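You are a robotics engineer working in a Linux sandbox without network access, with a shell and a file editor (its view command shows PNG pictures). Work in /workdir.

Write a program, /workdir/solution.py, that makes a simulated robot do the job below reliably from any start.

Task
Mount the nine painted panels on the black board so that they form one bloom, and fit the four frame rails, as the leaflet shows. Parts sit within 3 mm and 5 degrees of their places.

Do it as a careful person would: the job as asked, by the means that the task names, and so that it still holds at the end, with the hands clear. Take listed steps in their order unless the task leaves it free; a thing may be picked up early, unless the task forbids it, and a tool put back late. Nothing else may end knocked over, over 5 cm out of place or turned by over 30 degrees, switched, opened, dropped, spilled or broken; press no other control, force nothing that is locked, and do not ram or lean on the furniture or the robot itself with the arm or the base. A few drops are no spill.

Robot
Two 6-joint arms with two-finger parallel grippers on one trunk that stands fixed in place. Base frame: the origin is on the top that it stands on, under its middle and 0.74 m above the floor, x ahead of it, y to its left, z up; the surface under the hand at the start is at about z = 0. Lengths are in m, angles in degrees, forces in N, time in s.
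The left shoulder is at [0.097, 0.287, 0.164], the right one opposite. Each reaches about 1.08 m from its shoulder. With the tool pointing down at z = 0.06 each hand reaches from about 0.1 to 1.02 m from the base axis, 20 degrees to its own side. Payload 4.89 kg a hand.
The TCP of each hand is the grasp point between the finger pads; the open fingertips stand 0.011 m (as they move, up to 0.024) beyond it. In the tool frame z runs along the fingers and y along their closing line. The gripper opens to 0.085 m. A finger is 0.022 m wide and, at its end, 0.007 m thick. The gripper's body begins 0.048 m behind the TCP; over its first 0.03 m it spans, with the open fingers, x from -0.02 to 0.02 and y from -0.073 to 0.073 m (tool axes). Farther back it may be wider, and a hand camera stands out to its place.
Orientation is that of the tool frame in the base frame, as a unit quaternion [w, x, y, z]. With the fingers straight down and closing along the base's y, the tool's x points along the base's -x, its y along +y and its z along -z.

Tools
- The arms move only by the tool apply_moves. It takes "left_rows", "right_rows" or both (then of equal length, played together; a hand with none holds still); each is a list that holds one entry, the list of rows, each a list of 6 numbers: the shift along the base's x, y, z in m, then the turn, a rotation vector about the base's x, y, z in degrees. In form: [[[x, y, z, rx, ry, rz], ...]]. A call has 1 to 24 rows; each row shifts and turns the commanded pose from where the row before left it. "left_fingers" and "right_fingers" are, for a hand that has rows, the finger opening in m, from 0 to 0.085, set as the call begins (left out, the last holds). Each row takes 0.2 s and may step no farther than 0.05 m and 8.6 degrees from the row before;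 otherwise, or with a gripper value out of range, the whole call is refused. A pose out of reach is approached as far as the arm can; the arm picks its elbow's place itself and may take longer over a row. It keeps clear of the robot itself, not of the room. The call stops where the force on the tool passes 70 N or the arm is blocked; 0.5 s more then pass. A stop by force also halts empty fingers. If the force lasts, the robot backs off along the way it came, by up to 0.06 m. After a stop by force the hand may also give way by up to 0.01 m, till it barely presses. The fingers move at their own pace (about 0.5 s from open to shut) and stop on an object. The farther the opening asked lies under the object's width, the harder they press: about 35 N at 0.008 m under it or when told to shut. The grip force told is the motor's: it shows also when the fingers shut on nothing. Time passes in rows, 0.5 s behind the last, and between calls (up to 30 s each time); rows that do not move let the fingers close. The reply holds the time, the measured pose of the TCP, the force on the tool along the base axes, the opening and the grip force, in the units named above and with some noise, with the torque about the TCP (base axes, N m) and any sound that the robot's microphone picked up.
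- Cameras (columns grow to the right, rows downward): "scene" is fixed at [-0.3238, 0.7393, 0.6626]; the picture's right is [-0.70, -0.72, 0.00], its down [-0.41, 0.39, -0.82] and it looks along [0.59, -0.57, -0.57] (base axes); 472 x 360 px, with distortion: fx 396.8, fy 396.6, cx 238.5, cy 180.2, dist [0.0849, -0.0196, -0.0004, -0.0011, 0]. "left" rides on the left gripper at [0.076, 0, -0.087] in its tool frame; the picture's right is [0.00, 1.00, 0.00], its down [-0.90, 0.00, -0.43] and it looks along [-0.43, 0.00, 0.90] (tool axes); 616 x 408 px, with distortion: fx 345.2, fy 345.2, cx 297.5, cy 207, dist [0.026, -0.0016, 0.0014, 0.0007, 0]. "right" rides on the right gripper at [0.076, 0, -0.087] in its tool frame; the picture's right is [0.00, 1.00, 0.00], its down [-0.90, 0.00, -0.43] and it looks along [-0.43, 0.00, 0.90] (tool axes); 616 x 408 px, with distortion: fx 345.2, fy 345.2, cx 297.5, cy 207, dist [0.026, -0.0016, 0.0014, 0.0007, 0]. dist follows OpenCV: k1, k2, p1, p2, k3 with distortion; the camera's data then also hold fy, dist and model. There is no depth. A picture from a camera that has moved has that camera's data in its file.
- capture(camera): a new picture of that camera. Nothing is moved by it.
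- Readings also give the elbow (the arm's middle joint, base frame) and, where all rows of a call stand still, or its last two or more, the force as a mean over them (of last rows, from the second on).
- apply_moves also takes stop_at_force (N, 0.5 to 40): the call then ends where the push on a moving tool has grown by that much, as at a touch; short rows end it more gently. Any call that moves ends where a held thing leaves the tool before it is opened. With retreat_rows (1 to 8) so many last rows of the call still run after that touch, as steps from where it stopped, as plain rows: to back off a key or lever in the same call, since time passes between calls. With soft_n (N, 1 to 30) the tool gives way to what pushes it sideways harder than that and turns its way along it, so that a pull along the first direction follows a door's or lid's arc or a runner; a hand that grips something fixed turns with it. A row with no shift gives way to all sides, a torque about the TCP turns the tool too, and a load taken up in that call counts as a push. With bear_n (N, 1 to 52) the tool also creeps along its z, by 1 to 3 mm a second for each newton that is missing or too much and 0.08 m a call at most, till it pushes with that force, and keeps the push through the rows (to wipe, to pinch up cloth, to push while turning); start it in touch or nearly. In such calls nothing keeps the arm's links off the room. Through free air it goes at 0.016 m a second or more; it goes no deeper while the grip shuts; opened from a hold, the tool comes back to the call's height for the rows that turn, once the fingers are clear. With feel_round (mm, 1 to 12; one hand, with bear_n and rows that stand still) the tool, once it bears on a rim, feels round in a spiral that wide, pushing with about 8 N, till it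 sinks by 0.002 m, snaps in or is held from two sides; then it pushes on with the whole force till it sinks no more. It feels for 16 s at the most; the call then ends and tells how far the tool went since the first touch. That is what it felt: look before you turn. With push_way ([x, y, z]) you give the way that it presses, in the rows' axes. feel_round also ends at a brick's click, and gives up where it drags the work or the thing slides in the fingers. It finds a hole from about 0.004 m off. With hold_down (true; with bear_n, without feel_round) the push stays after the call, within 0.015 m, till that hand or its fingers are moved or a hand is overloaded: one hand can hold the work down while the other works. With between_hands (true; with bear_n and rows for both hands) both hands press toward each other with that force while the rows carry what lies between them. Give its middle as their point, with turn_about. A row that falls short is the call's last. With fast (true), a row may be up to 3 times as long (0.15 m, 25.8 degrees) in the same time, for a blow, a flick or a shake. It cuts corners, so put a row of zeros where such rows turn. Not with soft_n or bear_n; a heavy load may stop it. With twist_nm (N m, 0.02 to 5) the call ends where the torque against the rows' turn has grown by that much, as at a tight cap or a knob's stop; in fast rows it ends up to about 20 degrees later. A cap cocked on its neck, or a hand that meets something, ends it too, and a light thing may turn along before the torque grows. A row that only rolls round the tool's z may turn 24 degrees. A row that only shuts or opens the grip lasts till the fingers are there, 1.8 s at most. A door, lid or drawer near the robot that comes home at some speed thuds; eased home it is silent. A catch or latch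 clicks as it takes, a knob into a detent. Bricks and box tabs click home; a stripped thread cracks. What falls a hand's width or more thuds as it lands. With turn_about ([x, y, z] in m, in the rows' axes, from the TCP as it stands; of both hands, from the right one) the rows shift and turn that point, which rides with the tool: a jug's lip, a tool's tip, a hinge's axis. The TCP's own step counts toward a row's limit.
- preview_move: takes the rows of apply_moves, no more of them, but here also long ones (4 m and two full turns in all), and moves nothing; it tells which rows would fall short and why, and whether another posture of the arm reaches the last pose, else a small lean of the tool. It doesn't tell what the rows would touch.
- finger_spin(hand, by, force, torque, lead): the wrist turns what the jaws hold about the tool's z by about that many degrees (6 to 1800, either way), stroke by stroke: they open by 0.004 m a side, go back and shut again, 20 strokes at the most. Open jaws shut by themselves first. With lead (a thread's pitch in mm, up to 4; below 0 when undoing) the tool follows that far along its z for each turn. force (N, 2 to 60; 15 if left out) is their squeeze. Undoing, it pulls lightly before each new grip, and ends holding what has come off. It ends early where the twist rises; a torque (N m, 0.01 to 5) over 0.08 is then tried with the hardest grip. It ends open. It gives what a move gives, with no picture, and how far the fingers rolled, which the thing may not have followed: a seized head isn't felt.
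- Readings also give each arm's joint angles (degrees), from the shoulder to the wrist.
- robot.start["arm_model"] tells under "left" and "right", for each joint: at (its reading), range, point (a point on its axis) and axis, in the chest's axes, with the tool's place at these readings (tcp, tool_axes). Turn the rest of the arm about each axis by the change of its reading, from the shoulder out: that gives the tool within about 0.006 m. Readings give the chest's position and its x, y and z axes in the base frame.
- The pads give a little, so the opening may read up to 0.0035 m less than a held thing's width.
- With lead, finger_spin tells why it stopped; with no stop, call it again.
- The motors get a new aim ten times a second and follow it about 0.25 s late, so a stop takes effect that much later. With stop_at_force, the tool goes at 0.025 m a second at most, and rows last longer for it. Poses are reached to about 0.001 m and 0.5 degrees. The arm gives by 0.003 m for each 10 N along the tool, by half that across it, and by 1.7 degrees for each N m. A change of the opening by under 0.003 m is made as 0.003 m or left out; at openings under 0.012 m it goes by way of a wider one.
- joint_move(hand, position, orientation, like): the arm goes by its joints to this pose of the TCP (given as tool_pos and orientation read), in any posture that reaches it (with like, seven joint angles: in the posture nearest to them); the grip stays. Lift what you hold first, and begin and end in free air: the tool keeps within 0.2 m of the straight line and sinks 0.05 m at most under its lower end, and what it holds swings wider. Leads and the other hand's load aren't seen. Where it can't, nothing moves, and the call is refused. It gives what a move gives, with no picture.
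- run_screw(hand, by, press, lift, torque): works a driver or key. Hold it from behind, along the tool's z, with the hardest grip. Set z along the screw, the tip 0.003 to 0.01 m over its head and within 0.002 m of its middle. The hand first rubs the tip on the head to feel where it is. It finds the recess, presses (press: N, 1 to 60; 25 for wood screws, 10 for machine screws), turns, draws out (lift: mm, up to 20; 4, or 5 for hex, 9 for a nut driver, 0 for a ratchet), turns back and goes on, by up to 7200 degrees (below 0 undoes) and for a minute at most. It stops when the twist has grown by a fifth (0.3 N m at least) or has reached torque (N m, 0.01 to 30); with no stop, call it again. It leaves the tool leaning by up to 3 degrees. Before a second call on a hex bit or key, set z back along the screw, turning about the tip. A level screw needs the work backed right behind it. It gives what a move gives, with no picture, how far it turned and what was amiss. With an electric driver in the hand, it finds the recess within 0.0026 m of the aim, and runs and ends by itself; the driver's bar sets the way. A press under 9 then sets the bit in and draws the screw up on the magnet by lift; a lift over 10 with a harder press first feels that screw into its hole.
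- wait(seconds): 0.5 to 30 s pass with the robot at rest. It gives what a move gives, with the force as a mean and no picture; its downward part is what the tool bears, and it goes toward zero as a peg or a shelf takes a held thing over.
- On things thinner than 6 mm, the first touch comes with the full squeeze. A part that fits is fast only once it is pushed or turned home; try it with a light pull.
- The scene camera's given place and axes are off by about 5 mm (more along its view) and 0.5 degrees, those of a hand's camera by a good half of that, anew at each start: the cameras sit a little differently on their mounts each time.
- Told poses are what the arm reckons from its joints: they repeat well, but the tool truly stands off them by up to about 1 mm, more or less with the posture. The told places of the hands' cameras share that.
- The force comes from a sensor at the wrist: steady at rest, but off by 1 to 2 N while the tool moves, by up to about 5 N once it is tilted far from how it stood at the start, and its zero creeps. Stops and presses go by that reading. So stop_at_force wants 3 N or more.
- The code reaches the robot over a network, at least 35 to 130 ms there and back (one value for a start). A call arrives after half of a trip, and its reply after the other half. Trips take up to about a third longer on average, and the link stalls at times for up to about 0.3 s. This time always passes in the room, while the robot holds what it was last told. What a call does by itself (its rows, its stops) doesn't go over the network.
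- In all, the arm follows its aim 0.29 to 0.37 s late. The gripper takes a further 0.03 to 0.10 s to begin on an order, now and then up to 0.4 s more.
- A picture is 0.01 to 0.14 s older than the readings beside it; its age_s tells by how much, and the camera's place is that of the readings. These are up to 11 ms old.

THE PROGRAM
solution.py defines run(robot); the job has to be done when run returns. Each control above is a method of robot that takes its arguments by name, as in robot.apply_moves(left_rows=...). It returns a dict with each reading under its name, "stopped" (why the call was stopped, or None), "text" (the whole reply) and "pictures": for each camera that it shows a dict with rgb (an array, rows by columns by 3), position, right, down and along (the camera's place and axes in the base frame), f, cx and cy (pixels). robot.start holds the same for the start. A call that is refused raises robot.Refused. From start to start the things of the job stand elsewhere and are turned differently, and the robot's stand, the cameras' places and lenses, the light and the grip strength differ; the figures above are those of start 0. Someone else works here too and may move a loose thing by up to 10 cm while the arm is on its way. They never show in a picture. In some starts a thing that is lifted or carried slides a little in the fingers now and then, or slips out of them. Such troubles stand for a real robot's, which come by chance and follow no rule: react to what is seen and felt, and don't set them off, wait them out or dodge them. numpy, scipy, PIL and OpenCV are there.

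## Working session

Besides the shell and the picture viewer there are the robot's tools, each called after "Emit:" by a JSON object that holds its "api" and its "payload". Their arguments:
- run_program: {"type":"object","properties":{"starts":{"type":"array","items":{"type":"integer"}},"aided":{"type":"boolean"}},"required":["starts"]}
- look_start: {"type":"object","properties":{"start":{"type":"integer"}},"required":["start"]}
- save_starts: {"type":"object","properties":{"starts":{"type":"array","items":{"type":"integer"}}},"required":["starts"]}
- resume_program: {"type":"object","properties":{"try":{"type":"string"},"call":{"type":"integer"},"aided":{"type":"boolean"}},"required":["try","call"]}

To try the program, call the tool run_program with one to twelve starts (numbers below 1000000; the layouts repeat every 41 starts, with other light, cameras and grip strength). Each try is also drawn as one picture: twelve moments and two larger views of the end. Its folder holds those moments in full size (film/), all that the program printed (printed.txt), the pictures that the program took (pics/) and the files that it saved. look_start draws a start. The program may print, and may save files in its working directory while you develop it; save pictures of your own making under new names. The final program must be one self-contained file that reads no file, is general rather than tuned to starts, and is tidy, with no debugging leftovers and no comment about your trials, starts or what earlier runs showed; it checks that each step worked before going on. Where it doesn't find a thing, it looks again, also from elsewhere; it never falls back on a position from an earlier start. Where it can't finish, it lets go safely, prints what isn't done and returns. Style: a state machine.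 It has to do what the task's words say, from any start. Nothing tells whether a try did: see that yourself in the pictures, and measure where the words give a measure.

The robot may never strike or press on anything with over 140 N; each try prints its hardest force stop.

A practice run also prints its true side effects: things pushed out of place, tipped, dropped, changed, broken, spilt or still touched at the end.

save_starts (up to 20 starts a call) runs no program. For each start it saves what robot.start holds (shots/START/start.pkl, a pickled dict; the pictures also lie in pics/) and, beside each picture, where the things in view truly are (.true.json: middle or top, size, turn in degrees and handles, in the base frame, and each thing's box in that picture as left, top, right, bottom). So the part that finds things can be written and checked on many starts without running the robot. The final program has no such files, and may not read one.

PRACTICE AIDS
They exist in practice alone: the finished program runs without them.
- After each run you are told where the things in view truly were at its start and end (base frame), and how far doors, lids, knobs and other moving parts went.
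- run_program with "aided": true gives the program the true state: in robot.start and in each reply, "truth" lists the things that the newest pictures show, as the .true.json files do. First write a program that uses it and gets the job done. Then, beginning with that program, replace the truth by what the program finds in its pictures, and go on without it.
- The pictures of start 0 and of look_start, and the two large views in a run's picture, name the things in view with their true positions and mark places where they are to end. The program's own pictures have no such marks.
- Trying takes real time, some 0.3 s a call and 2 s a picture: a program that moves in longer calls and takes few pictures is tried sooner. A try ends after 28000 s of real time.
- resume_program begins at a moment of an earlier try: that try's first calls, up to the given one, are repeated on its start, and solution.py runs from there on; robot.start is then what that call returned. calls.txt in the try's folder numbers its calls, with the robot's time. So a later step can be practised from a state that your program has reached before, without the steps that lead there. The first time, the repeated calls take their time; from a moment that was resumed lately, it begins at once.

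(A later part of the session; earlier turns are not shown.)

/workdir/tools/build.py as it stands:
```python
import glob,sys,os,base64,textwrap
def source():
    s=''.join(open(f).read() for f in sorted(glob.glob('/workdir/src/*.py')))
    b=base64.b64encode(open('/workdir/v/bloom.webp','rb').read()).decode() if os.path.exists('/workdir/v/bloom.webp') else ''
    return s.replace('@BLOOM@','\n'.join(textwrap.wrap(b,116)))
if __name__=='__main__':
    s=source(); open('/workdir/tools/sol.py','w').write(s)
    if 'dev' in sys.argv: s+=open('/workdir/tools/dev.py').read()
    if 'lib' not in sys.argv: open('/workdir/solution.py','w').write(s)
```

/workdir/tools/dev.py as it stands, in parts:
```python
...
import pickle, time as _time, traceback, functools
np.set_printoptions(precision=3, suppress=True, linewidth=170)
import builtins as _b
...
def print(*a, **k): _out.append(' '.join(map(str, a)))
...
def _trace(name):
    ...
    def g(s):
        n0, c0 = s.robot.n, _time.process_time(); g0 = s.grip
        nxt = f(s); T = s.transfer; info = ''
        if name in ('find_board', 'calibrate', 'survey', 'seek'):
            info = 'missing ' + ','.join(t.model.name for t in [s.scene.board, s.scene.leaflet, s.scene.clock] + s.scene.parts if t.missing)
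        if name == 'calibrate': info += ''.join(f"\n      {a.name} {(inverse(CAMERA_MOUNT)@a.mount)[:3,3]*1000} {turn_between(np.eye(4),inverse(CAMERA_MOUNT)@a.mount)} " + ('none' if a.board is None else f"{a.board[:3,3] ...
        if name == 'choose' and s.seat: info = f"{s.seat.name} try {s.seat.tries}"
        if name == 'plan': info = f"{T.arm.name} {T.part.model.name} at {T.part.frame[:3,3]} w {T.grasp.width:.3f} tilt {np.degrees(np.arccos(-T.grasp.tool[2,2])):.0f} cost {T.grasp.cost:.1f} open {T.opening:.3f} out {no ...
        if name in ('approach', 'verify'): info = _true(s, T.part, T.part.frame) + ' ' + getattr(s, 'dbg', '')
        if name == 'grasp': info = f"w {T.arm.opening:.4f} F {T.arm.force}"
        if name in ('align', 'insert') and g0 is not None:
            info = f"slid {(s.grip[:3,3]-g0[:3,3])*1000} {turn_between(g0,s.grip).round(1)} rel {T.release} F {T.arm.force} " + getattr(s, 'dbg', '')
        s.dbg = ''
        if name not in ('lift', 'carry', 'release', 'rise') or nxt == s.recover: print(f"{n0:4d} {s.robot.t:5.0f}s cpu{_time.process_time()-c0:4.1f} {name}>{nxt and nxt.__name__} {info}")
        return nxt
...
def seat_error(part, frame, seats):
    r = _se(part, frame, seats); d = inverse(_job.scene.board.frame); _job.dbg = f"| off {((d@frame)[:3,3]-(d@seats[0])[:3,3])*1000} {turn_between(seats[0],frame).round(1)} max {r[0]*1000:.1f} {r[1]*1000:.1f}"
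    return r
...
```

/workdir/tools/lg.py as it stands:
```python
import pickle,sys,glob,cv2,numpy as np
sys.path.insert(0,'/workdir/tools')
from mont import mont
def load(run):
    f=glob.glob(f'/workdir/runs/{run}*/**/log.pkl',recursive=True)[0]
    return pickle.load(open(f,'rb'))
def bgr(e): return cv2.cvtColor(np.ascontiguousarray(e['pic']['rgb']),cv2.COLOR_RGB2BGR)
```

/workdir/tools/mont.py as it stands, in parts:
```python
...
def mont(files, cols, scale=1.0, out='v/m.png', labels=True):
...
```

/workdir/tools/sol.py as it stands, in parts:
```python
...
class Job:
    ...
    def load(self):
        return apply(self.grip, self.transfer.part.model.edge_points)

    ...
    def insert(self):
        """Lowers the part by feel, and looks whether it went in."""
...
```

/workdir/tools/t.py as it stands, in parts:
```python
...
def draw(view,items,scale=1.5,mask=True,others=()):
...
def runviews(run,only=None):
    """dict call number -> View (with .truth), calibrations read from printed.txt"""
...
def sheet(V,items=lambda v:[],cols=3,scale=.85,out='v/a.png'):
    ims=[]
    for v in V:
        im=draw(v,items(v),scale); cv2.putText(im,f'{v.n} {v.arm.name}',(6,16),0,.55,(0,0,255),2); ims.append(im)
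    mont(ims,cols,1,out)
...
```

```bash
cd /workdir; cat > tools/tr.sh <<'E'
#!/bin/bash
# compact trace: tools/tr.sh run [from] [to]
awk -v a=${2:-0} -v b=${3:-99999} '{n=$1+0; if ($0 ~ /^ *[0-9]+ +[0-9]+s/) cur=n; if (cur>=a && cur<=b) print}' runs/$1*/trace.txt | sed -e 's/  */ /g' -e 's/\[ /[/g' -e 's/ \]/]/g' -e 's/\(\.[0-9]\)[0-9][0-9]\?\([] ]\)/\1\2/g' -e 's/ cpu 0\.[0-9]//' | grep -v 'choose>plan' | cut -c1-${W:-170}
E
chmod +x tools/tr.sh; sed -i 's/ -e .s\/\\(\\.\[0-9\]\\)\[0-9\]\[0-9\]\\?\\(\[\] \]\\)\/\\1\\2\/g.//' tools/tr.sh; sed -i "s/np.set_printoptions(precision=3, suppress=True, linewidth=170)/np.set_printoptions(precision=3, suppress=True, linewidth=170)\ndef mm(v): return np.round(np.asarray(v) * 1000, 1)/; s/slid {(s.grip\[:3,3\]-g0\[:3,3\])\*1000}/slid {mm(s.grip[:3,3]-g0[:3,3])}/; s/off {((d@frame)\[:3,3\]-(d@seats\[0\])\[:3,3\])\*1000}/off {mm((d@frame)[:3,3]-(d@seats[0])[:3,3])}/" tools/dev.py; tools/tr.sh 012_start15
```

```text
 2 15s cpu 6.7 find_board>calibrate missing clock face,panel 4,panel 9,short rail,long rail
 8 102s cpu24.2 calibrate>survey missing clock face,panel 4,panel 9,long rail
 left [-2.498 -0.844 2.53] [0.091 -0.206 -0.263] [331.664 80.004 0.] [0. 0. -0.062]
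 right [-3.1 1.28 -0.835] [-0.275 0.087 -0.126] [332.018 80.039 0.] [0. 0. 0.047]
 48 139s cpu 5.1 survey>choose missing clock face
 63 139s plan>approach left panel 1 at [0.457 0.285 0.009] w 0.043 tilt 0 cost 0.0 open 0.065 out 0.000 rel 0.0 SEAT
 63 145s approach>grasp err [-0.6 0.1 -0.3] 0.5 tilt 0.0/0 
 68 151s grasp>lift w 0.0428 F [-0.2 0.4 1.6]
 74 163s align>insert slid [-1.18 0.337 1.487] [-0.1 -0.6 0.1] rel 0.0 F [-0.6 0.3 0.3] 
 77 166s insert>release slid [0.338 -0.163 -0.569] [-0. -0.2 -0.1] rel 0.0 F [-0.9 0.5 0.3] | off [0.831 -0.749 -1.008] [0.5 -0. -0.] max 1.2 -0.8
 83 171s verify>choose err [-0.8 0.9 0.] -0.1 tilt 0.0/0 | off [1.004 -1.263 -0.372] [0.2 0. -0.2] max 1.7 -0.3
 85 171s cpu 2.7 plan>approach left panel 3 at [0.169 0.392 0.009] w 0.043 tilt 50 cost 6.0 open 0.065 out 0.000 rel 0.003 SEAT
 85 183s approach>grasp err [-0.4 -0.3 -0.] 0.7 tilt 0.0/0 
 91 189s grasp>lift w 0.0432 F [-2.2 0.5 0.2]
lift: the left arm did not get through: out of reach
recover: the left arm did not get through: out of reach
 99 196s recover>choose 
 99 196s choose>seek panel 3 try 2
 99 200s cpu 1.2 seek>plan missing clock face
 102 200s plan>approach left panel 3 at [0.207 0.361 0.008] w 0.048 tilt 30 cost 3.6 open 0.070 out 0.000 rel 0.0 SEAT
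 102 208s approach>grasp err [-0.5 0.2 -1.3] -0.6 tilt 0.5/0 
 107 213s grasp>lift w 0.0480 F [-0.7 1.1 0.4]
 113 224s align>insert slid [-0.601 -0.562 -0.01] [0.4 -0.6 0.6] rel 0.0 F [1.1 0.6 0.] 
 116 229s insert>align slid [14.225 -3.047 0.459] [-0.5 26.3 0.9] rel 0.0 F [0.6 0.6 -0.2] | off [-11.627 -3.759 -7.943] [0.3 26.2 -0.4] max 18.4 2.6
 120 232s align>insert slid [-0.173 0.148 -1.333] [-0.1 1.1 0.4] rel 0.0055 F [1.3 1.4 0.4] 
 123 236s insert>align slid [1.245 -1.488 -4.015] [-0.5 -0.6 0.7] rel 0.0055 F [1.3 0.9 -0.5] | off [-3.47 -1.647 8.64] [0.9 -0.5 0.4] max 4.2 9.2
 127 239s align>insert slid [-0.555 0.269 1.017] [-0. 0. 0.2] rel 0.0055 F [1.2 0.6 0.1] 
 130 243s insert>align slid [2.229 -0.447 -3.526] [0.2 0. -0.] rel 0.0055 F [1. 0.6 -0.6] | off [-4.232 -0.221 8.909] [-0. -0.2 -0.4] max 4.4 9.0
 134 246s align>insert slid [-3.052 0.417 2.836] [-0.1 0. 0.5] rel 0.0055 F [1.5 1. -0.1] 
insert: panel 3 won't go in
 140 255s recover>choose 
 144 255s choose>seek panel 3 try 3
 144 260s cpu 1.3 seek>plan missing clock face
 147 260s plan>approach left panel 3 at [0.409 0.025 0.026] w 0.048 tilt 0 cost 0.0 open 0.070 out 0.000 rel 0.0 SEAT
 147 265s approach>grasp err [-0.3 -0.7 0.7] -0.2 tilt 18.2/18 
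 152 271s grasp>lift w 0.0480 F [-0.8 -0.5 1.2]
 157 277s align>insert slid [-0.01 0.22 1.293] [0.2 0.3 -0.2] rel 0.0 F [-0.9 -0.3 0.9] 
 160 280s insert>release slid [-0.513 -0.309 0.761] [0.1 -2.3 -0.1] rel 0.0 F [-1. 0.7 3.9] | off [0.621 -0.664 -1.154] [0.1 -2.4 0.] max 1.2 -0.2
 166 286s verify>choose err [0.1 -0.1 0.] -0.1 tilt 0.0/0 | off [-0.856 -0.099 0.153] [-0.8 -0.9 -0.1] max 1.0 0.8
 168 286s plan>approach left panel 7 at [0.516 0.387 0.009] w 0.038 tilt 0 cost 0.0 open 0.060 out 0.000 rel 0.0 SEAT
 168 292s approach>grasp err [0.3 -0.5 -0.2] 0.4 tilt 0.0/0 
 173 298s grasp>lift w 0.0380 F [-0.4 -0.2 0.6]
 178 307s align>insert slid [-0.583 0.338 0.988] [-0.1 1.2 0.1] rel 0.0 F [-0.3 -0.2 0.6] 
 181 310s insert>release slid [-0.33 -0.101 0.613] [-0. -2.2 -0.] rel 0.0 F [-0.6 -0.4 2.1] | off [0.503 0.139 -1.245] [-0.3 -2.2 0.3] max 0.9 -0.5
 187 316s verify>choose err [0.2 0.1 0.] -0.1 tilt 0.0/0 | off [-0.235 0.449 -0.26] [0.1 -0.5 0.4] max 0.7 -0.1
 189 316s plan>approach left panel 9 at [0.26 0.533 0.009] w 0.033 tilt 10 cost 1.0 open 0.055 out 0.000 rel 0.0 SEAT
 189 322s approach>grasp err [0.1 -0.8 -0.2] 0.3 tilt 0.0/0 
 194 328s grasp>lift w 0.0328 F [-1.2 -0.1 0.3]
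 200 339s align>insert slid [-0.653 0.139 0.625] [-0. -0.7 -0.1] rel 0.0 F [-0.3 -0.1 0.6] 
 203 342s insert>release slid [-0.044 -0.04 -0.024] [0. -0.6 -0.] rel 0.0 F [-0.3 0.2 3.9] | off [-0.116 0.347 -0.723] [0.5 -0.2 0.] max 0.4 -0.4
 209 347s verify>choose err [0.1 0.1 0.] -0.1 tilt 0.0/0 | off [-0.22 0.198 -0.473] [1. 1. 0.1] max 0.5 0.2
 211 347s plan>approach left panel 6 at [0.094 0.154 0.009] w 0.048 tilt 0 cost 0.0 open 0.070 out 0.000 rel 0.0 SEAT
 211 355s approach>grasp err [0.1 -0.2 -0.4] 0.4 tilt 0.0/0 
 217 361s grasp>lift w 0.0480 F [-0.4 -0.7 1.3]
 222 368s align>insert slid [-0.357 -0.017 5.728] [0. 0.9 -0.1] rel 0.0 F [-0.5 -0.2 0.3] 
 225 371s insert>release slid [-0.161 -0.064 0.406] [0.1 -1.8 -0.1] rel 0.0 F [-0.7 0. 3.8] | off [0.091 -0.252 -0.657] [-0.3 -1.7 0.1] max 0.5 0.3
 231 377s verify>choose err [0.6 0. 0.] -0.1 tilt 0.0/0 | off [-0.66 0.034 -0.196] [-0.5 -0.5 -0.] max 0.8 0.2
 233 377s plan>approach right panel 2 at [0.181 0.306 0.009] w 0.058 tilt 0 cost 0.6 open 0.080 out 0.000 rel 0.0055 SEAT
 233 400s approach>grasp err [0.6 0.2 -0.3] -0.3 tilt 0.0/0 
 241 406s grasp>lift w 0.0580 F [-0.3 0. -0.3]
 246 414s align>insert slid [-0.256 0.108 0.503] [-0. 0.8 -0.1] rel 0.0055 F [0.1 0. -0.2] 
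 249 416s insert>release slid [-0.042 0.006 0.293] [-0. -1.4 0.] rel 0.0055 F [-0.2 -0.3 -0.5] | off [-0.613 0.147 5.273] [-0.1 1.5 0.1] max 0.9 5.9
 255 422s verify>choose err [0.5 -0.9 0.] 0.0 tilt 0.0/0 | off [-0.005 0.905 -0.684] [0.4 -0.1 -0.1] max 1.0 -0.4
 257 422s plan>approach left panel 4 at [0.37 0.395 0.009] w 0.038 tilt 0 cost 0.0 open 0.060 out 0.000 rel 0.0 SEAT
 257 443s approach>grasp err [-0.2 -0.9 -0.1] 0.5 tilt 0.0/0 
 265 448s grasp>lift w 0.0380 F [-0.5 0. 0.8]
 271 462s align>insert slid [-0.948 0.815 1.057] [0. -0.7 0.2] rel 0.0 F [-0.7 0. 0.8] 
 274 465s insert>release slid [0.061 -0.039 0.113] [0.1 -0.5 -0.] rel 0.0 F [-0.5 0.3 1.7] | off [-0.086 0.26 -1.132] [0. 0.4 -0.1] max 0.4 -0.9
 280 471s verify>choose err [-0.3 0. 0.] -0.1 tilt 0.0/0 | off [0.419 0.402 -0.544] [0.4 0.1 0.1] max 0.6 -0.4
 282 471s plan>approach left panel 8 at [0.54 0.325 0.009] w 0.033 tilt 0 cost 0.0 open 0.055 out 0.000 rel 0.0 SEAT
 282 480s approach>grasp err [-0.2 -0.4 -0.3] -0.6 tilt 0.0/0 
 288 486s grasp>lift w 0.0333 F [-0.4 -0.2 1.1]
 293 495s align>insert slid [-0.269 0.796 3.304] [-0. 2.1 0.1] rel 0.0 F [-0.4 0.1 -0.1] 
 296 498s insert>release slid [-0.19 0.003 0.553] [-0.1 -1.2 -0.] rel 0.0 F [-0.7 -0.4 3.8] | off [-0.14 -0.533 -0.655] [-1.2 0. -0.1] max 0.7 -0.1
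 302 504s verify>choose err [0.2 0.1 0.] -0.1 tilt 0.0/0 | off [-0.369 0.113 0.11] [0.2 0.7 -0.3] max 0.6 0.4
 304 504s plan>approach left panel 5 at [0.338 0.267 0.009] w 0.058 tilt 0 cost 0.6 open 0.080 out 0.000 rel 0.0055 SEAT
 304 513s approach>grasp err [0.2 0.4 -0.4] 0.2 tilt 0.0/0 
 310 519s grasp>lift w 0.0580 F [-0.6 0. 0.7]
 315 528s align>insert slid [-0.282 0.314 6.682] [0.3 0.3 0.1] rel 0.0 F [-0.9 0. 0.5] 
 318 532s insert>release slid [0.093 -0.043 0.098] [0.1 -0.5 0.1] rel 0.0 F [-0.2 -0.2 3.1] | off [-0.262 0.01 -0.736] [-0.1 -0.6 -0.] max 0.4 -0.4
 324 537s verify>choose err [-0.3 0. 0.] -0.1 tilt 0.0/0 | off [-0.648 0.259 -0.001] [0.2 -0.2 -0.1] max 0.8 0.2
 326 537s plan>approach left short rail at [0.184 -0.099 0.011] w 0.018 tilt 0 cost 1.1 open 0.040 out 0.000 rel 0.0055 SEAT
 326 542s approach>grasp err [0.2 0.2 -0.1] 0.2 tilt 0.0/0 
 331 547s grasp>lift w 0.0180 F [-0.8 -0.4 0.7]
 336 555s align>insert slid [0.228 0.013 0.187] [-0.2 -0.2 0.] rel 0.0055 F [-0.7 0.1 -0.3] 
 339 558s insert>release slid [-0.034 0.028 -0.214] [-0. -0.1 -0.] rel 0.0055 F [-0.3 -0.2 0.] | off [-0.062 -0.108 6.43] [0.1 0.1 -0.1] max 0.3 6.5
 345 563s verify>choose err [-0.2 0. -0.] -0.1 tilt 0.0/0 | off [-0.231 0.035 -0.072] [-0.1 -0.1 -0.1] max 0.3 0.0
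 347 563s plan>approach right short rail at [0.379 -0.148 0.011] w 0.018 tilt 0 cost 1.1 open 0.040 out 0.000 rel 0.0055 SEAT
 347 570s approach>grasp err [0.8 0.2 -0.4] 0.1 tilt 0.0/0 
 352 575s grasp>lift w 0.0180 F [0.4 0. 0.2]
 357 582s align>insert slid [0.65 -0.062 0.207] [0.2 0. -0.1] rel 0.0055 F [0.2 0. -0.5] 
 360 585s insert>release slid [0.002 0.032 -0.352] [0.1 -0.5 -0.] rel 0.0055 F [0.5 0.5 -0.6] | off [0.227 -0.292 4.758] [-0.2 -0.3 0.] max 0.5 5.3
 366 590s verify>choose err [0.1 0. -0.] 0.0 tilt 0.0/0 | off [0.308 -0.455 -0.306] [-0.7 -0.1 -0.] max 0.7 -0.0
 368 590s plan>approach left long rail at [0.173 0.07 0.011] w 0.018 tilt 0 cost 1.0 open 0.040 out 0.000 rel 0.0055 SEAT
 368 597s approach>grasp err [-0.4 -0. -0.3] 0.3 tilt 0.0/0 
 373 602s grasp>lift w 0.0180 F [-0.7 -0.5 0.9]
 379 613s align>insert slid [1.026 0.745 4.291] [0. -6.8 -0.1] rel 0.0 F [-0.8 0.4 2.] 
 382 617s insert>align slid [-0.087 -0.321 1.032] [-0. -6.2 0.] rel 0.0 F [-1.3 -0.1 -0.1] | off [-0.305 -0.708 5.417] [-6.1 -0.1 -0.1] max 2.5 17.6
 386 620s align>insert slid [-3.566 -0.06 -0.03] [-0.1 0.1 -0.] rel 0.0 F [-0.8 0.5 0.4] 
 389 623s insert>release slid [-0.606 0.423 2.677] [0.1 -3.9 -0.6] rel 0.0 F [-1.2 1.6 7.2] | off [1.096 -0.23 -2.202] [-3.9 0.1 0.7] max 2.6 5.6
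far long rail is 2.0 mm beside and 10.7 mm above its seat
 395 629s verify>choose err [-0.1 18.2 -4.9] 0.0 tilt 2.4/7 | off [0.228 -1.447 6.021] [-2.3 -0.4 0.1] max 2.0 10.7
 397 629s plan>approach left long rail at [0.43 0.078 0.027] w 0.018 tilt 0 cost 1.8 open 0.040 out 0.000 rel 0.0 SEAT
 397 643s approach>grasp err [-0.5 12.9 -2.7] -0.3 tilt 7.1/7 
 404 649s grasp>lift w 0.0180 F [-0.4 -0.4 1.1]
 409 655s align>insert slid [-4.953 0.635 0.613] [0. 0.5 -0.2] rel 0.0 F [-1.4 0.7 3.5] 
 412 659s insert>align slid [-1.647 -0.843 -1.078] [-0.1 1.1 0.3] rel 0.0 F [-0.9 -0.1 -0.4] | off [1.029 1.282 13.979] [-0.9 0.2 -0.3] max 2.3 15.7
 416 662s align>insert slid [-0.007 -0.321 -3.035] [-0.1 -0.3 0.3] rel 0.0055 F [-2.5 1.1 6.5] 
 419 666s insert>align slid [-0.062 -0.287 -2.112] [-0.1 1.1 0.2] rel 0.0055 F [-0.9 -0.5 0.1] | off [0.648 0.183 19.079] [-1.1 -0.1 -0.1] max 1.0 21.3
align: the left arm did not get through: out of reach
 426 674s recover>choose 
 430 674s choose>seek far long rail try 3
 430 678s cpu 2.7 seek>plan missing clock face
plan: no way to take long rail to its seat
 433 678s recover>choose 
 433 678s choose>seek near long rail try 1
 433 710s cpu 2.9 seek>plan missing clock face
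 436 710s plan>approach left long rail at [0.429 0.056 0.031] w 0.018 tilt 0 cost 1.0 open 0.040 out 0.000 rel 0.0055 SEAT
 436 717s approach>grasp err [0.3 0.2 -0.8] -0.1 tilt 6.9/7 
 441 722s grasp>lift w 0.0180 F [-0.8 -0.1 1.3]
 446 730s align>insert slid [0.104 -0.176 -1.654] [-0. -2. 0.1] rel 0.0055 F [-0.6 -0.5 0.1] 
 449 732s insert>release slid [-0.074 -0.039 -0.617] [0. 0.4 0.1] rel 0.0055 F [-0.8 -0.3 0.4] | off [0.022 -0.301 6.069] [-0.5 0.3 -0.2] max 0.6 7.0
 455 738s verify>choose err [-0.3 1.1 -0.] -0.1 tilt 0.0/0 | off [-0.159 -0.543 0.163] [0.1 -0.3 -0.] max 0.6 0.4
 457 738s choose>finish near long rail try 1
 457 743s finish>None 
Not done: far long rail
```

```bash
cd /workdir && tools/tr.sh 012_start4 | grep -v 'grasp>lift\|approach>grasp\|verify>choose' ; tools/tr.sh 012_start4 | tail -22; python3 - <<'E'
import pickle
st,log=pickle.load(open('runs/012_start15/log.pkl','rb'))
for i in (94,95,96,97,98,99,425,426):
    n,kw,e=log[i-1]; print(i,n,e.get('left_tool_pos'),e.get('left_joint angles'),e['text'].split('\n')[-1][:300])
E
```

```text
 2 7s cpu 4.3 find_board>calibrate missing clock face,panel 6,short rail,long rail,long rail
 5 95s cpu21.5 calibrate>survey missing clock face,panel 6,short rail,long rail,long rail
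 left [2.516 0.286 -1.129] [0.053 0.143 -0.155] [332.288 29.902 -0.] [0. 0. 0.078]
 right [0.072 -1.25 -0.68] [0.097 -0.388 0.098] [332.048 29.795 -0.] [0. 0. -0.008]
 45 139s cpu11.5 survey>choose missing 
 63 139s plan>approach left panel 7 at [0.154 0.11 0.009] w 0.038 tilt 0 cost 0.0 open 0.060 out 0.000 rel 0.0 SEAT
 74 163s align>insert slid [-0.587 1.057 0.535] [-0. 1.1 0.1] rel 0.0 F [0.3 -0.4 0.2] 
 77 166s insert>release slid [-0.062 0.004 0.23] [-0. -1.8 0.1] rel 0.0 F [-0.2 0.1 0.6] | off [0.249 -0.69 -1.243] [-0. -2. -0.4] max 1.1 -0.6
 85 172s plan>approach left panel 1 at [0.475 0.188 0.009] w 0.038 tilt 0 cost 0.0 open 0.060 out 0.000 rel 0.0 SEAT
 95 189s align>insert slid [-0.631 0.171 0.892] [0.2 0.9 0.1] rel 0.0 F [0.1 0.1 0.2] 
 98 192s insert>release slid [0.125 -0.005 -0.324] [0. -0.3 0.] rel 0.0 F [0. -0.3 1.8] | off [0.383 -0.32 -0.548] [0.1 -0.4 0.1] max 0.6 -0.4
 106 198s plan>approach left panel 9 at [0.294 0.347 0.009] w 0.048 tilt 10 cost 1.0 open 0.070 out 0.000 rel 0.0 SEAT
 116 216s align>insert slid [-0.187 1.007 0.827] [-0.1 -0.3 0.1] rel 0.0 F [-0.2 0.3 0.8] 
 119 220s insert>release slid [0.174 0.004 -0.35] [-0.1 -0.4 -0.] rel 0.0 F [-0.6 1. 2.8] | off [0.271 -0.13 -1.054] [0.3 -0.2 0.3] max 0.4 -0.9
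 127 225s plan>approach left panel 3 at [0.362 0.481 0.009] w 0.043 tilt 0 cost 0.0 open 0.065 out 0.000 rel 0.0 SEAT
 138 249s align>insert slid [-0.827 0.534 0.42] [0.4 -0.2 -0.3] rel 0.0 F [-0.1 -0.1 0.4] 
 141 252s insert>release slid [-0.156 -0.173 0.362] [0.1 -0.7 -0.1] rel 0.0 F [0.4 -0.3 1.4] | off [-0.377 -0.236 -1.49] [1.1 0.4 0.1] max 0.6 -0.9
 149 258s plan>approach right panel 4 at [0.174 0.003 0.009] w 0.038 tilt 0 cost 0.0 open 0.060 out 0.000 rel 0.0 SEAT
 162 291s align>insert slid [-0.135 0.449 0.261] [0.1 0.9 0.1] rel 0.0 F [-0.2 0.4 -0.2] 
 165 294s insert>release slid [-0.084 0.021 0.348] [0.2 -1.3 -0.1] rel 0.0 F [-0.4 0.1 3.4] | off [-0.298 0.013 -0.662] [0. -1. 0.3] max 0.6 -0.2
 173 300s plan>approach left panel 8 at [0.173 0.24 0.009] w 0.033 tilt 10 cost 1.0 open 0.055 out 0.000 rel 0.0 SEAT
 185 330s align>insert slid [-0.424 0.494 0.37] [-0.1 0.5 0.3] rel 0.0 F [-1. 0.1 0.9] 
 188 333s insert>release slid [0.203 0.029 -0.23] [0.1 -0.9 -0.1] rel 0.0 F [-1.3 0.5 3.8] | off [0.383 -1.172 -0.613] [0.7 -0.3 -0.] max 1.3 -0.2
 196 339s plan>approach left panel 2 at [0.41 0.284 0.009] w 0.043 tilt 0 cost 0.0 open 0.065 out 0.000 rel 0.0 SEAT
 206 357s align>insert slid [-0.343 0.399 0.768] [0. -0.3 0.2] rel 0.0 F [-0.1 -0.1 0.2] 
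 209 360s insert>release slid [0.072 -0.027 0.005] [0.1 -0.2 0.] rel 0.0 F [-0.4 0. 3.] | off [0.011 -0.646 -0.89] [0.3 -0. 0.1] max 0.7 -0.7
 217 366s plan>approach left panel 6 at [0.529 0.386 0.009] w 0.048 tilt 0 cost 0.6 open 0.070 out 0.000 rel 0.0 SEAT
 217 371s approach>choose err [0.4 -0.2 -0.4] -0.0 tilt 0.0/0 
 222 371s plan>approach left panel 6 at [0.529 0.386 0.009] w 0.048 tilt 10 cost 1.0 open 0.070 out 0.000 rel 0.0 SEAT
 232 391s align>insert slid [-0.268 -0.084 0.301] [0.1 -0.3 -0.1] rel 0.0 F [-0.6 0.8 0.7] 
 235 394s insert>release slid [-0.033 -0.026 0.056] [0.1 -0.2 -0.] rel 0.0 F [-0.8 0.2 3.6] | off [0.493 -0.27 -0.909] [-0.2 -0.3 -0.2] max 0.7 -0.7
 243 400s plan>approach left panel 5 at [0.27 0.25 0.009] w 0.058 tilt 0 cost 0.6 open 0.080 out 0.000 rel 0.0055 SEAT
 253 418s align>insert slid [-0.338 0.931 0.48] [0. 0.6 0.2] rel 0.0055 F [0. -0.3 0.5] 
 256 420s insert>release slid [0.004 -0.053 0.227] [0.2 -0.8 0.1] rel 0.0055 F [0. -0.1 0.3] | off [-0.176 -0.365 5.479] [-0.1 -0.6 0.2] max 0.6 5.8
 264 426s plan>approach right short rail at [0.345 -0.146 0.011] w 0.018 tilt 0 cost 1.1 open 0.040 out 0.000 rel 0.0055 SEAT
 STOP 278 stopped in row 5 (right hand): the held thing left the tool; the commanded pose is now the measured one
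align: the right arm did not get through: stopped in row 5 (right hand): the held thing left the tool; the commanded pose is now the measured one
 278 455s recover>choose 
 281 455s choose>seek left short rail try 2
 281 459s cpu 2.8 seek>plan missing 
 284 459s cpu23.0 plan>approach left short rail at [0.331 0.134 0.019] w 0.018 tilt 40 cost 7.4 open 0.040 out 0.000 rel 0.0 SEAT
 284 497s approach>choose err [0. 0.4 -0.8] 0.3 tilt 0.7/0 
 290 497s cpu26.3 plan>approach left short rail at [0.332 0.134 0.019] w 0.018 tilt 50 cost 8.4 open 0.040 out 0.000 rel 0.0 SEAT
 301 544s align>insert slid [-0.262 0.54 -0.454] [-0. -1.7 -0.] rel 0.0 F [-0.8 -2.2 -1.5] 
 304 549s insert>align slid [-2.362 0.268 0.429] [-0.2 -2.9 -0.] rel 0.0 F [-0.1 -2.3 -1.5] | off [-0.817 -0.146 22.499] [0.3 2.7 -0.2] max 1.6 27.6
 308 552s align>insert slid [1.35 0.001 2.755] [-0.1 0.9 0.] rel 0.0 F [-0.6 -2.7 -1.4] 
 311 555s insert>release slid [-2.463 -0.121 2.065] [0.1 -2.1 -0.1] rel 0.0 F [0.3 -2.7 9.1] | off [1.592 0.25 -0.293] [-0.3 1.4 0.3] max 2.1 2.4
 319 562s plan>approach right short rail at [0.307 -0.278 0.011] w 0.018 tilt 0 cost 1.9 open 0.040 out 0.000 rel 0.0 SEAT
 329 581s align>insert slid [0.2 0.582 -0.798] [-0. -0.4 0.1] rel 0.003 F [-0.6 0.5 -0.4] 
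 332 585s insert>release slid [-0.094 0.111 0.086] [-0. -0. -0.1] rel 0.003 F [-1. -0.1 -0.5] | off [0.12 0.761 2.344] [-0.2 -0.3 0.1] max 0.9 2.9
 340 590s plan>approach right long rail at [0.382 -0.2 0.011] w 0.018 tilt 0 cost 1.0 open 0.040 out 0.000 rel 0.0055 SEAT
 350 610s align>insert slid [-0.266 -0.11 -0.115] [-0. -0.7 -0.1] rel 0.0055 F [-0.7 0.6 -0.7] 
 353 614s insert>align slid [0.071 -0.059 -0.415] [-0. -1.3 0.1] rel 0.0055 F [-0.4 0.3 -0.8] | off [0.109 0.429 7.414] [-1.9 0.1 -0.1] max 0.9 11.3
 357 617s align>insert slid [-0.009 -0.014 -0.052] [-0. -0.3 -0.1] rel 0.0055 F [-0.7 0.4 -0.8] 
 360 621s insert>align slid [0.036 -0. -0.887] [0. -1.5 0.1] rel 0.0055 F [-1.1 0.6 -1.4] | off [0.166 -0.023 7.767] [-2.5 -0.1 0.2] max 0.8 12.8
 364 624s align>insert slid [0.015 -0.12 0.427] [-0. 0.2 0.] rel 0.0055 F [-0.8 0.2 -0.8] 
 367 627s insert>release slid [-0.013 0.114 -0.313] [0.1 -0.1 -0.1] rel 0.0055 F [-0.7 0.4 -0.8] | off [-0.488 1.096 5.131] [0.3 -0.1 0.1] max 1.4 5.7
 375 633s cpu 2.1 plan>approach right long rail at [0.304 -0.343 0.011] w 0.018 tilt 20 cost 4.0 open 0.040 out 0.006 rel 0.003 SEAT
 387 659s align>insert slid [0.191 0.509 0.285] [-0.1 -1. 0.2] rel 0.003 F [-0.8 0.8 -0.8] 
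 390 662s insert>release slid [0.115 -0.154 -0.441] [-0.1 0. 0.2] rel 0.003 F [-0.8 0.3 -1.] | off [-0.452 -0.413 3.995] [0.2 0.1 0.] max 0.7 4.3
near long rail is 1.0 mm beside and 2.7 mm above its seat
plan: no way to take long rail to its seat
 398 668s recover>choose 
 398 668s choose>finish near long rail try 4
 398 712s finish>None 
Not done: near long rail
 340 590s plan>approach right long rail at [0.382 -0.2 0.011] w 0.018 tilt 0 cost 1.0 open 0.040 out 0.000 rel 0.0055 SEAT
 340 595s approach>grasp err [-0.4 0.2 -0.1] 0.1 tilt 0.0/0 
 345 600s grasp>lift w 0.0179 F [-0.6 0.1 0.]
 350 610s align>insert slid [-0.266 -0.11 -0.115] [-0. -0.7 -0.1] rel 0.0055 F [-0.7 0.6 -0.7] 
 353 614s insert>align slid [0.071 -0.059 -0.415] [-0. -1.3 0.1] rel 0.0055 F [-0.4 0.3 -0.8] | off [0.109 0.429 7.414] [-1.9 0.1 -0.1] max 0.9 11.3
 357 617s align>insert slid [-0.009 -0.014 -0.052] [-0. -0.3 -0.1] rel 0.0055 F [-0.7 0.4 -0.8] 
 360 621s insert>align slid [0.036 -0. -0.887] [0. -1.5 0.1] rel 0.0055 F [-1.1 0.6 -1.4] | off [0.166 -0.023 7.767] [-2.5 -0.1 0.2] max 0.8 12.8
 364 624s align>insert slid [0.015 -0.12 0.427] [-0. 0.2 0.] rel 0.0055 F [-0.8 0.2 -0.8] 
 367 627s insert>release slid [-0.013 0.114 -0.313] [0.1 -0.1 -0.1] rel 0.0055 F [-0.7 0.4 -0.8] | off [-0.488 1.096 5.131] [0.3 -0.1 0.1] max 1.4 5.7
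 373 633s verify>choose err [1. -1.2 -0.] -0.0 tilt 0.0/0 | off [-0.211 1.13 0.337] [0.3 -0.3 0.2] max 1.3 0.9
 375 633s cpu 2.1 plan>approach right long rail at [0.304 -0.343 0.011] w 0.018 tilt 20 cost 4.0 open 0.040 out 0.006 rel 0.003 SEAT
 375 642s approach>grasp err [-0.1 -0.2 -0.] -0.1 tilt 0.0/0 
 380 647s grasp>lift w 0.0179 F [-1.3 -0.2 0.8]
 387 659s align>insert slid [0.191 0.509 0.285] [-0.1 -1. 0.2] rel 0.003 F [-0.8 0.8 -0.8] 
 390 662s insert>release slid [0.115 -0.154 -0.441] [-0.1 0. 0.2] rel 0.003 F [-0.8 0.3 -1.] | off [-0.452 -0.413 3.995] [0.2 0.1 0.] max 0.7 4.3
near long rail is 1.0 mm beside and 2.7 mm above its seat
 396 668s verify>choose err [-0.5 -0.4 1.2] 0.2 tilt 0.3/0 | off [-0.323 -0.175 2.288] [-0.2 -0.8 0.3] max 1.0 2.7
plan: no way to take long rail to its seat
 398 668s recover>choose 
 398 668s choose>finish near long rail try 4
 398 712s finish>None 
Not done: near long rail
94 apply_moves [0.1923, 0.3941, 0.0267] [-22.4, 1.8, 0.0, 146.1, 99.4, 104.3, -12.2] chest axes: [[1.0, 0.0, 0.0], [0.0, 1.0, 0.0], [0.0, 0.0, 1.0]]
95 apply_moves [0.1913, 0.3896, 0.0693] [-22.9, -6.7, 0.0, 143.4, 88.4, 103.1, -12.8] chest axes: [[1.0, 0.0, 0.0], [0.0, 1.0, 0.0], [0.0, 0.0, 1.0]]
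96 apply_moves [0.1924, 0.3873, 0.0692] [-23.1, -6.7, 0.0, 143.4, 88.3, 102.4, -12.9] stopped in row 2 (left hand): the force on the tool changed by as much as was asked; the commanded pose now lies on the row's line, as far along as the tool got
97 apply_moves [0.1926, 0.3854, 0.0697] [-23.4, -6.9, 0.0, 143.4, 88.0, 101.9, -13.2] chest axes: [[1.0, 0.0, 0.0], [0.0, 1.0, 0.0], [0.0, 0.0, 1.0]]
98 apply_moves [0.1926, 0.3854, 0.0697] [-23.4, -6.9, 0.0, 143.4, 88.0, 101.9, -13.2] chest axes: [[1.0, 0.0, 0.0], [0.0, 1.0, 0.0], [0.0, 0.0, 1.0]]
99 apply_moves [0.1917, 0.3896, 0.094] [-22.8, -10.5, 0.0, 141.3, 82.6, 103.1, -12.6] chest axes: [[1.0, 0.0, 0.0], [0.0, 1.0, 0.0], [0.0, 0.0, 1.0]]
425 capture None None taken
426 apply_moves [0.4289, 0.0399, 0.0585] [32.1, 17.8, 0.0, 115.3, 132.6, 91.8, 123.3] chest axes: [[1.0, 0.0, 0.0002], [0.0, 1.0, 0.0], [-0.0002, 0.0, 1.0]]
```

```bash
cd /workdir && cat > tools/calls.py <<'E'
import sys,pickle,glob,numpy as np
np.set_printoptions(precision=1,suppress=True,linewidth=200)
st,log=pickle.load(open(glob.glob(f'/workdir/runs/{sys.argv[1]}*')[0]+'/log.pkl','rb'))
off=int(sys.argv[4]) if len(sys.argv)>4 else 0
for i in range(int(sys.argv[2]),int(sys.argv[3])+1):
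    n,kw,e=log[i-1-off]
    h=next((k[:-5] for k in kw if k.endswith('_rows')),None)
    if n=='apply_moves':
        r=np.array(kw[h+'_rows'][0]); print(i,e['time'],h,len(r),r.sum(0)*[1e3,1e3,1e3,1,1,1],{k:(round(v,4) if isinstance(v,float) else v) for k,v in kw.items() if 'rows' not in k},'->',np.array(e[h+'_tool_pos'])*1e3,e[h+'_orientation'],'F',e[h+'_contact_force'],'T',e[h+'_ft_torque'],'w',e[h+'_width'],e[h+'_grasp_force'],(e['stopped'] or '')[:90],[l for l in e['text'].split('\n') if 'sound' in l or 'heard' in l])
    else: print(i,n,e['text'][:150] if n=='preview_move' else '')
E
python3 tools/calls.py 012_start15 88 99;  python3 tools/calls.py 012_start4 270 281; cat > /tmp/a.py <<'E'
import sys; sys.path.insert(0,'/workdir/tools')
from t import *
V=list(runviews('012_start15',(90,101,115,118,122,381,384,388,391,396)).values())+list(runviews('012_start4',(277,397)).values())
sheet(V,lambda v:[],cols=4,scale=.66)
E
python3 /tmp/a.py
```

```text
88 preview_move every row is in reach
89 182.0 left 19 [-196.6  250.3   -8.9  -38.    48.1  -76. ] {'left_fingers': 0.065} -> [192.  393.6 101. ] [-0.425, -0.021, 0.905, -0.012] F [-2.4, 0.3, 0.3] T [-0.03, -0.3, 0.05] w 0.0653 0.1  []
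90 wait 
91 capture 
92 185.3 left 5 [  0.2   0.6 -48.8   0.1  -0.3   1. ] {'left_fingers': 0.065} -> [192.  395.1  51.7] [-0.421, -0.029, 0.907, -0.012] F [-2.4, 0.0, 0.3] T [0.0, -0.33, 0.02] w 0.0653 0.2  []
93 186.9 left 5 [  0.2  -0.9 -25.5  -0.2   0.2   0.1] {'stop_at_force': 7} -> [192.3 394.1  26.7] [-0.422, -0.029, 0.906, -0.013] F [-2.0, 0.3, 0.5] T [-0.02, -0.3, 0.05] w 0.0653 0.1  []
94 188.6 left 4 [0. 0. 0. 0. 0. 0.] {'left_fingers': 0.032} -> [192.3 394.1  26.7] [-0.422, -0.029, 0.906, -0.013] F [-2.2, 0.5, 0.2] T [-0.04, -0.28, 0.08] w 0.0432 24.0  []
95 190.0 left 4 [ 0.  0. 44.  0.  0.  0.] {} -> [191.3 389.6  69.3] [-0.42, -0.034, 0.907, -0.026] F [-1.9, -13.2, -5.4] T [-0.51, -0.49, 0.53] w 0.0435 23.7  []
96 191.1 left 15 [  0.   0. -44.   0.   0.   0.] {'stop_at_force': 5} -> [192.4 387.3  69.2] [-0.418, -0.036, 0.907, -0.032] F [1.2, -8.4, -1.3] T [-0.35, -0.4, 0.39] w 0.0435 23.9 stopped in row 2 (left hand): the force on the tool changed by as much as was asked; the c []
97 193.6 left 4 [0. 0. 0. 0. 0. 0.] {'left_fingers': 0.0475} -> [192.6 385.4  69.7] [-0.417, -0.039, 0.907, -0.039] F [-2.2, 0.3, -0.2] T [-0.04, -0.26, 0.06] w 0.0475 0.0  []
98 195.3 left 4 [0. 0. 0. 0. 0. 0.] {'left_fingers': 0.0515} -> [192.6 385.4  69.7] [-0.417, -0.039, 0.907, -0.039] F [-2.2, 0.5, -0.3] T [-0.05, -0.25, 0.08] w 0.0515 0.1  []
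99 196.5 left 3 [ 0.   0.  25.3  0.   0.   0. ] {} -> [191.7 389.6  94. ] [-0.419, -0.034, 0.907, -0.025] F [-2.4, -0.1, 0.2] T [0.01, -0.31, 0.0] w 0.0515 0.0  []
270 capture 
271 439.5 right 5 [ -1.1   0.2 -49.2   0.    0.2   0.1] {'right_fingers': 0.04} -> [ 311.  -141.4   57.6] [-0.001, 0.056, 0.998, 0.002] F [-0.9, 0.8, 0.1] T [-0.13, -0.11, 0.02] w 0.04 0.0  []
272 441.3 right 5 [  0.1  -0.6 -25.8  -0.2  -0.1  -0.2] {'stop_at_force': 7} -> [ 311.7 -142.    31.7] [0.001, 0.056, 0.998, -0.002] F [-0.7, 0.7, 0.0] T [-0.12, -0.11, 0.02] w 0.04 0.1  []
273 443.0 right 4 [0. 0. 0. 0. 0. 0.] {'right_fingers': 0.007} -> [ 311.7 -142.    31.8] [0.001, 0.056, 0.998, -0.002] F [-1.2, 0.0, 2.8] T [-0.05, 0.27, 0.08] w 0.0179 39.4  []
274 444.6 right 4 [ 0.   0.  44.2  0.   0.   0. ] {} -> [ 311.2 -142.4   75.7] [0.0, 0.056, 0.998, -0.002] F [-0.7, 0.6, -0.8] T [-0.08, -0.08, 0.0] w 0.0179 38.6  []
275 447.7 right 12 [-11.6 277.2   0.3   0.   -0.1   6.6] {} -> [300.  135.3  76.2] [0.003, 0.002, 1.0, -0.001] F [-0.4, 0.2, -0.5] T [-0.03, -0.05, 0.04] w 0.0179 38.8  []
276 wait 
277 capture 
278 450.7 right 5 [-0.6 -0.7 -8.5  0.  -0.3  0.3] {} -> [299.3 134.2  67.5] [0.006, -0.003, 1.0, -0.001] F [-0.9, 0.4, -0.3] T [-0.08, -0.12, 0.0] w 0.0064 0.1 stopped in row 5 (right hand): the held thing left the tool; the commanded pose is now the []
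279 452.4 right 4 [0. 0. 0. 0. 0. 0.] {'right_fingers': 0.0225} -> [299.3 134.2  67.5] [0.006, -0.003, 1.0, -0.001] F [-0.7, 0.6, 0.0] T [-0.11, -0.09, -0.01] w 0.0223 0.0  []
280 453.9 right 4 [0. 0. 0. 0. 0. 0.] {'right_fingers': 0.0263} -> [299.3 134.1  67.5] [0.006, -0.003, 1.0, -0.001] F [-0.8, 0.6, 0.1] T [-0.11, -0.1, 0.0] w 0.0265 0.0  []
281 455.2 right 3 [ 0.   0.  27.5  0.   0.   0. ] {} -> [299.2 134.3  95.4] [0.006, -0.003, 1.0, -0.001] F [-0.4, 0.7, -0.5] T [-0.1, -0.07, 0.01] w 0.0265 0.0  []
```

View /workdir/v/a.png

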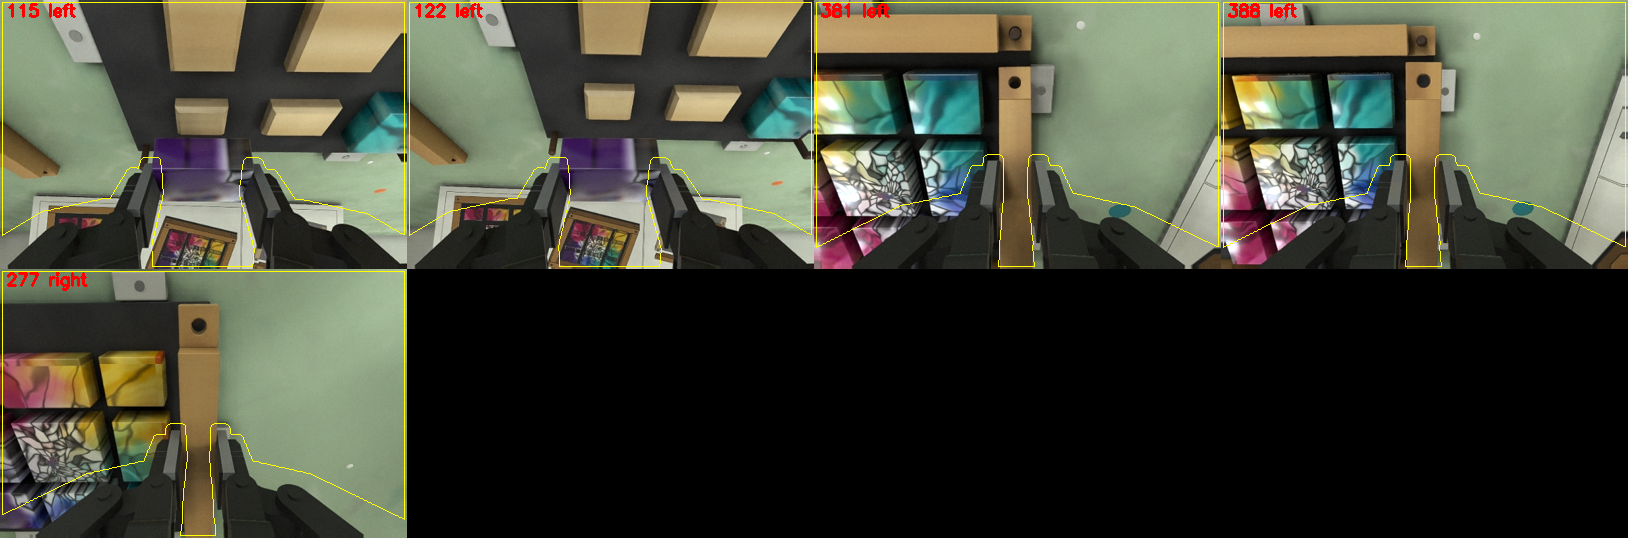

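```bash
cd /workdir && cat > /tmp/a.py <<'E'
import sys; sys.path.insert(0,'/workdir/tools')
from t import *
V=runviews('012_start15',(91,102,107))
ims=[draw(v,[],1.25) for v in V.values()]
ims.append(cv2.resize(cv2.imread(glob.glob('shots/15/**/*scene.png',recursive=True)[0]),ims[0].shape[1::-1]))
mont(ims,2,1,'v/a.png')
E
python3 /tmp/a.py
```

```text
(no output)
```

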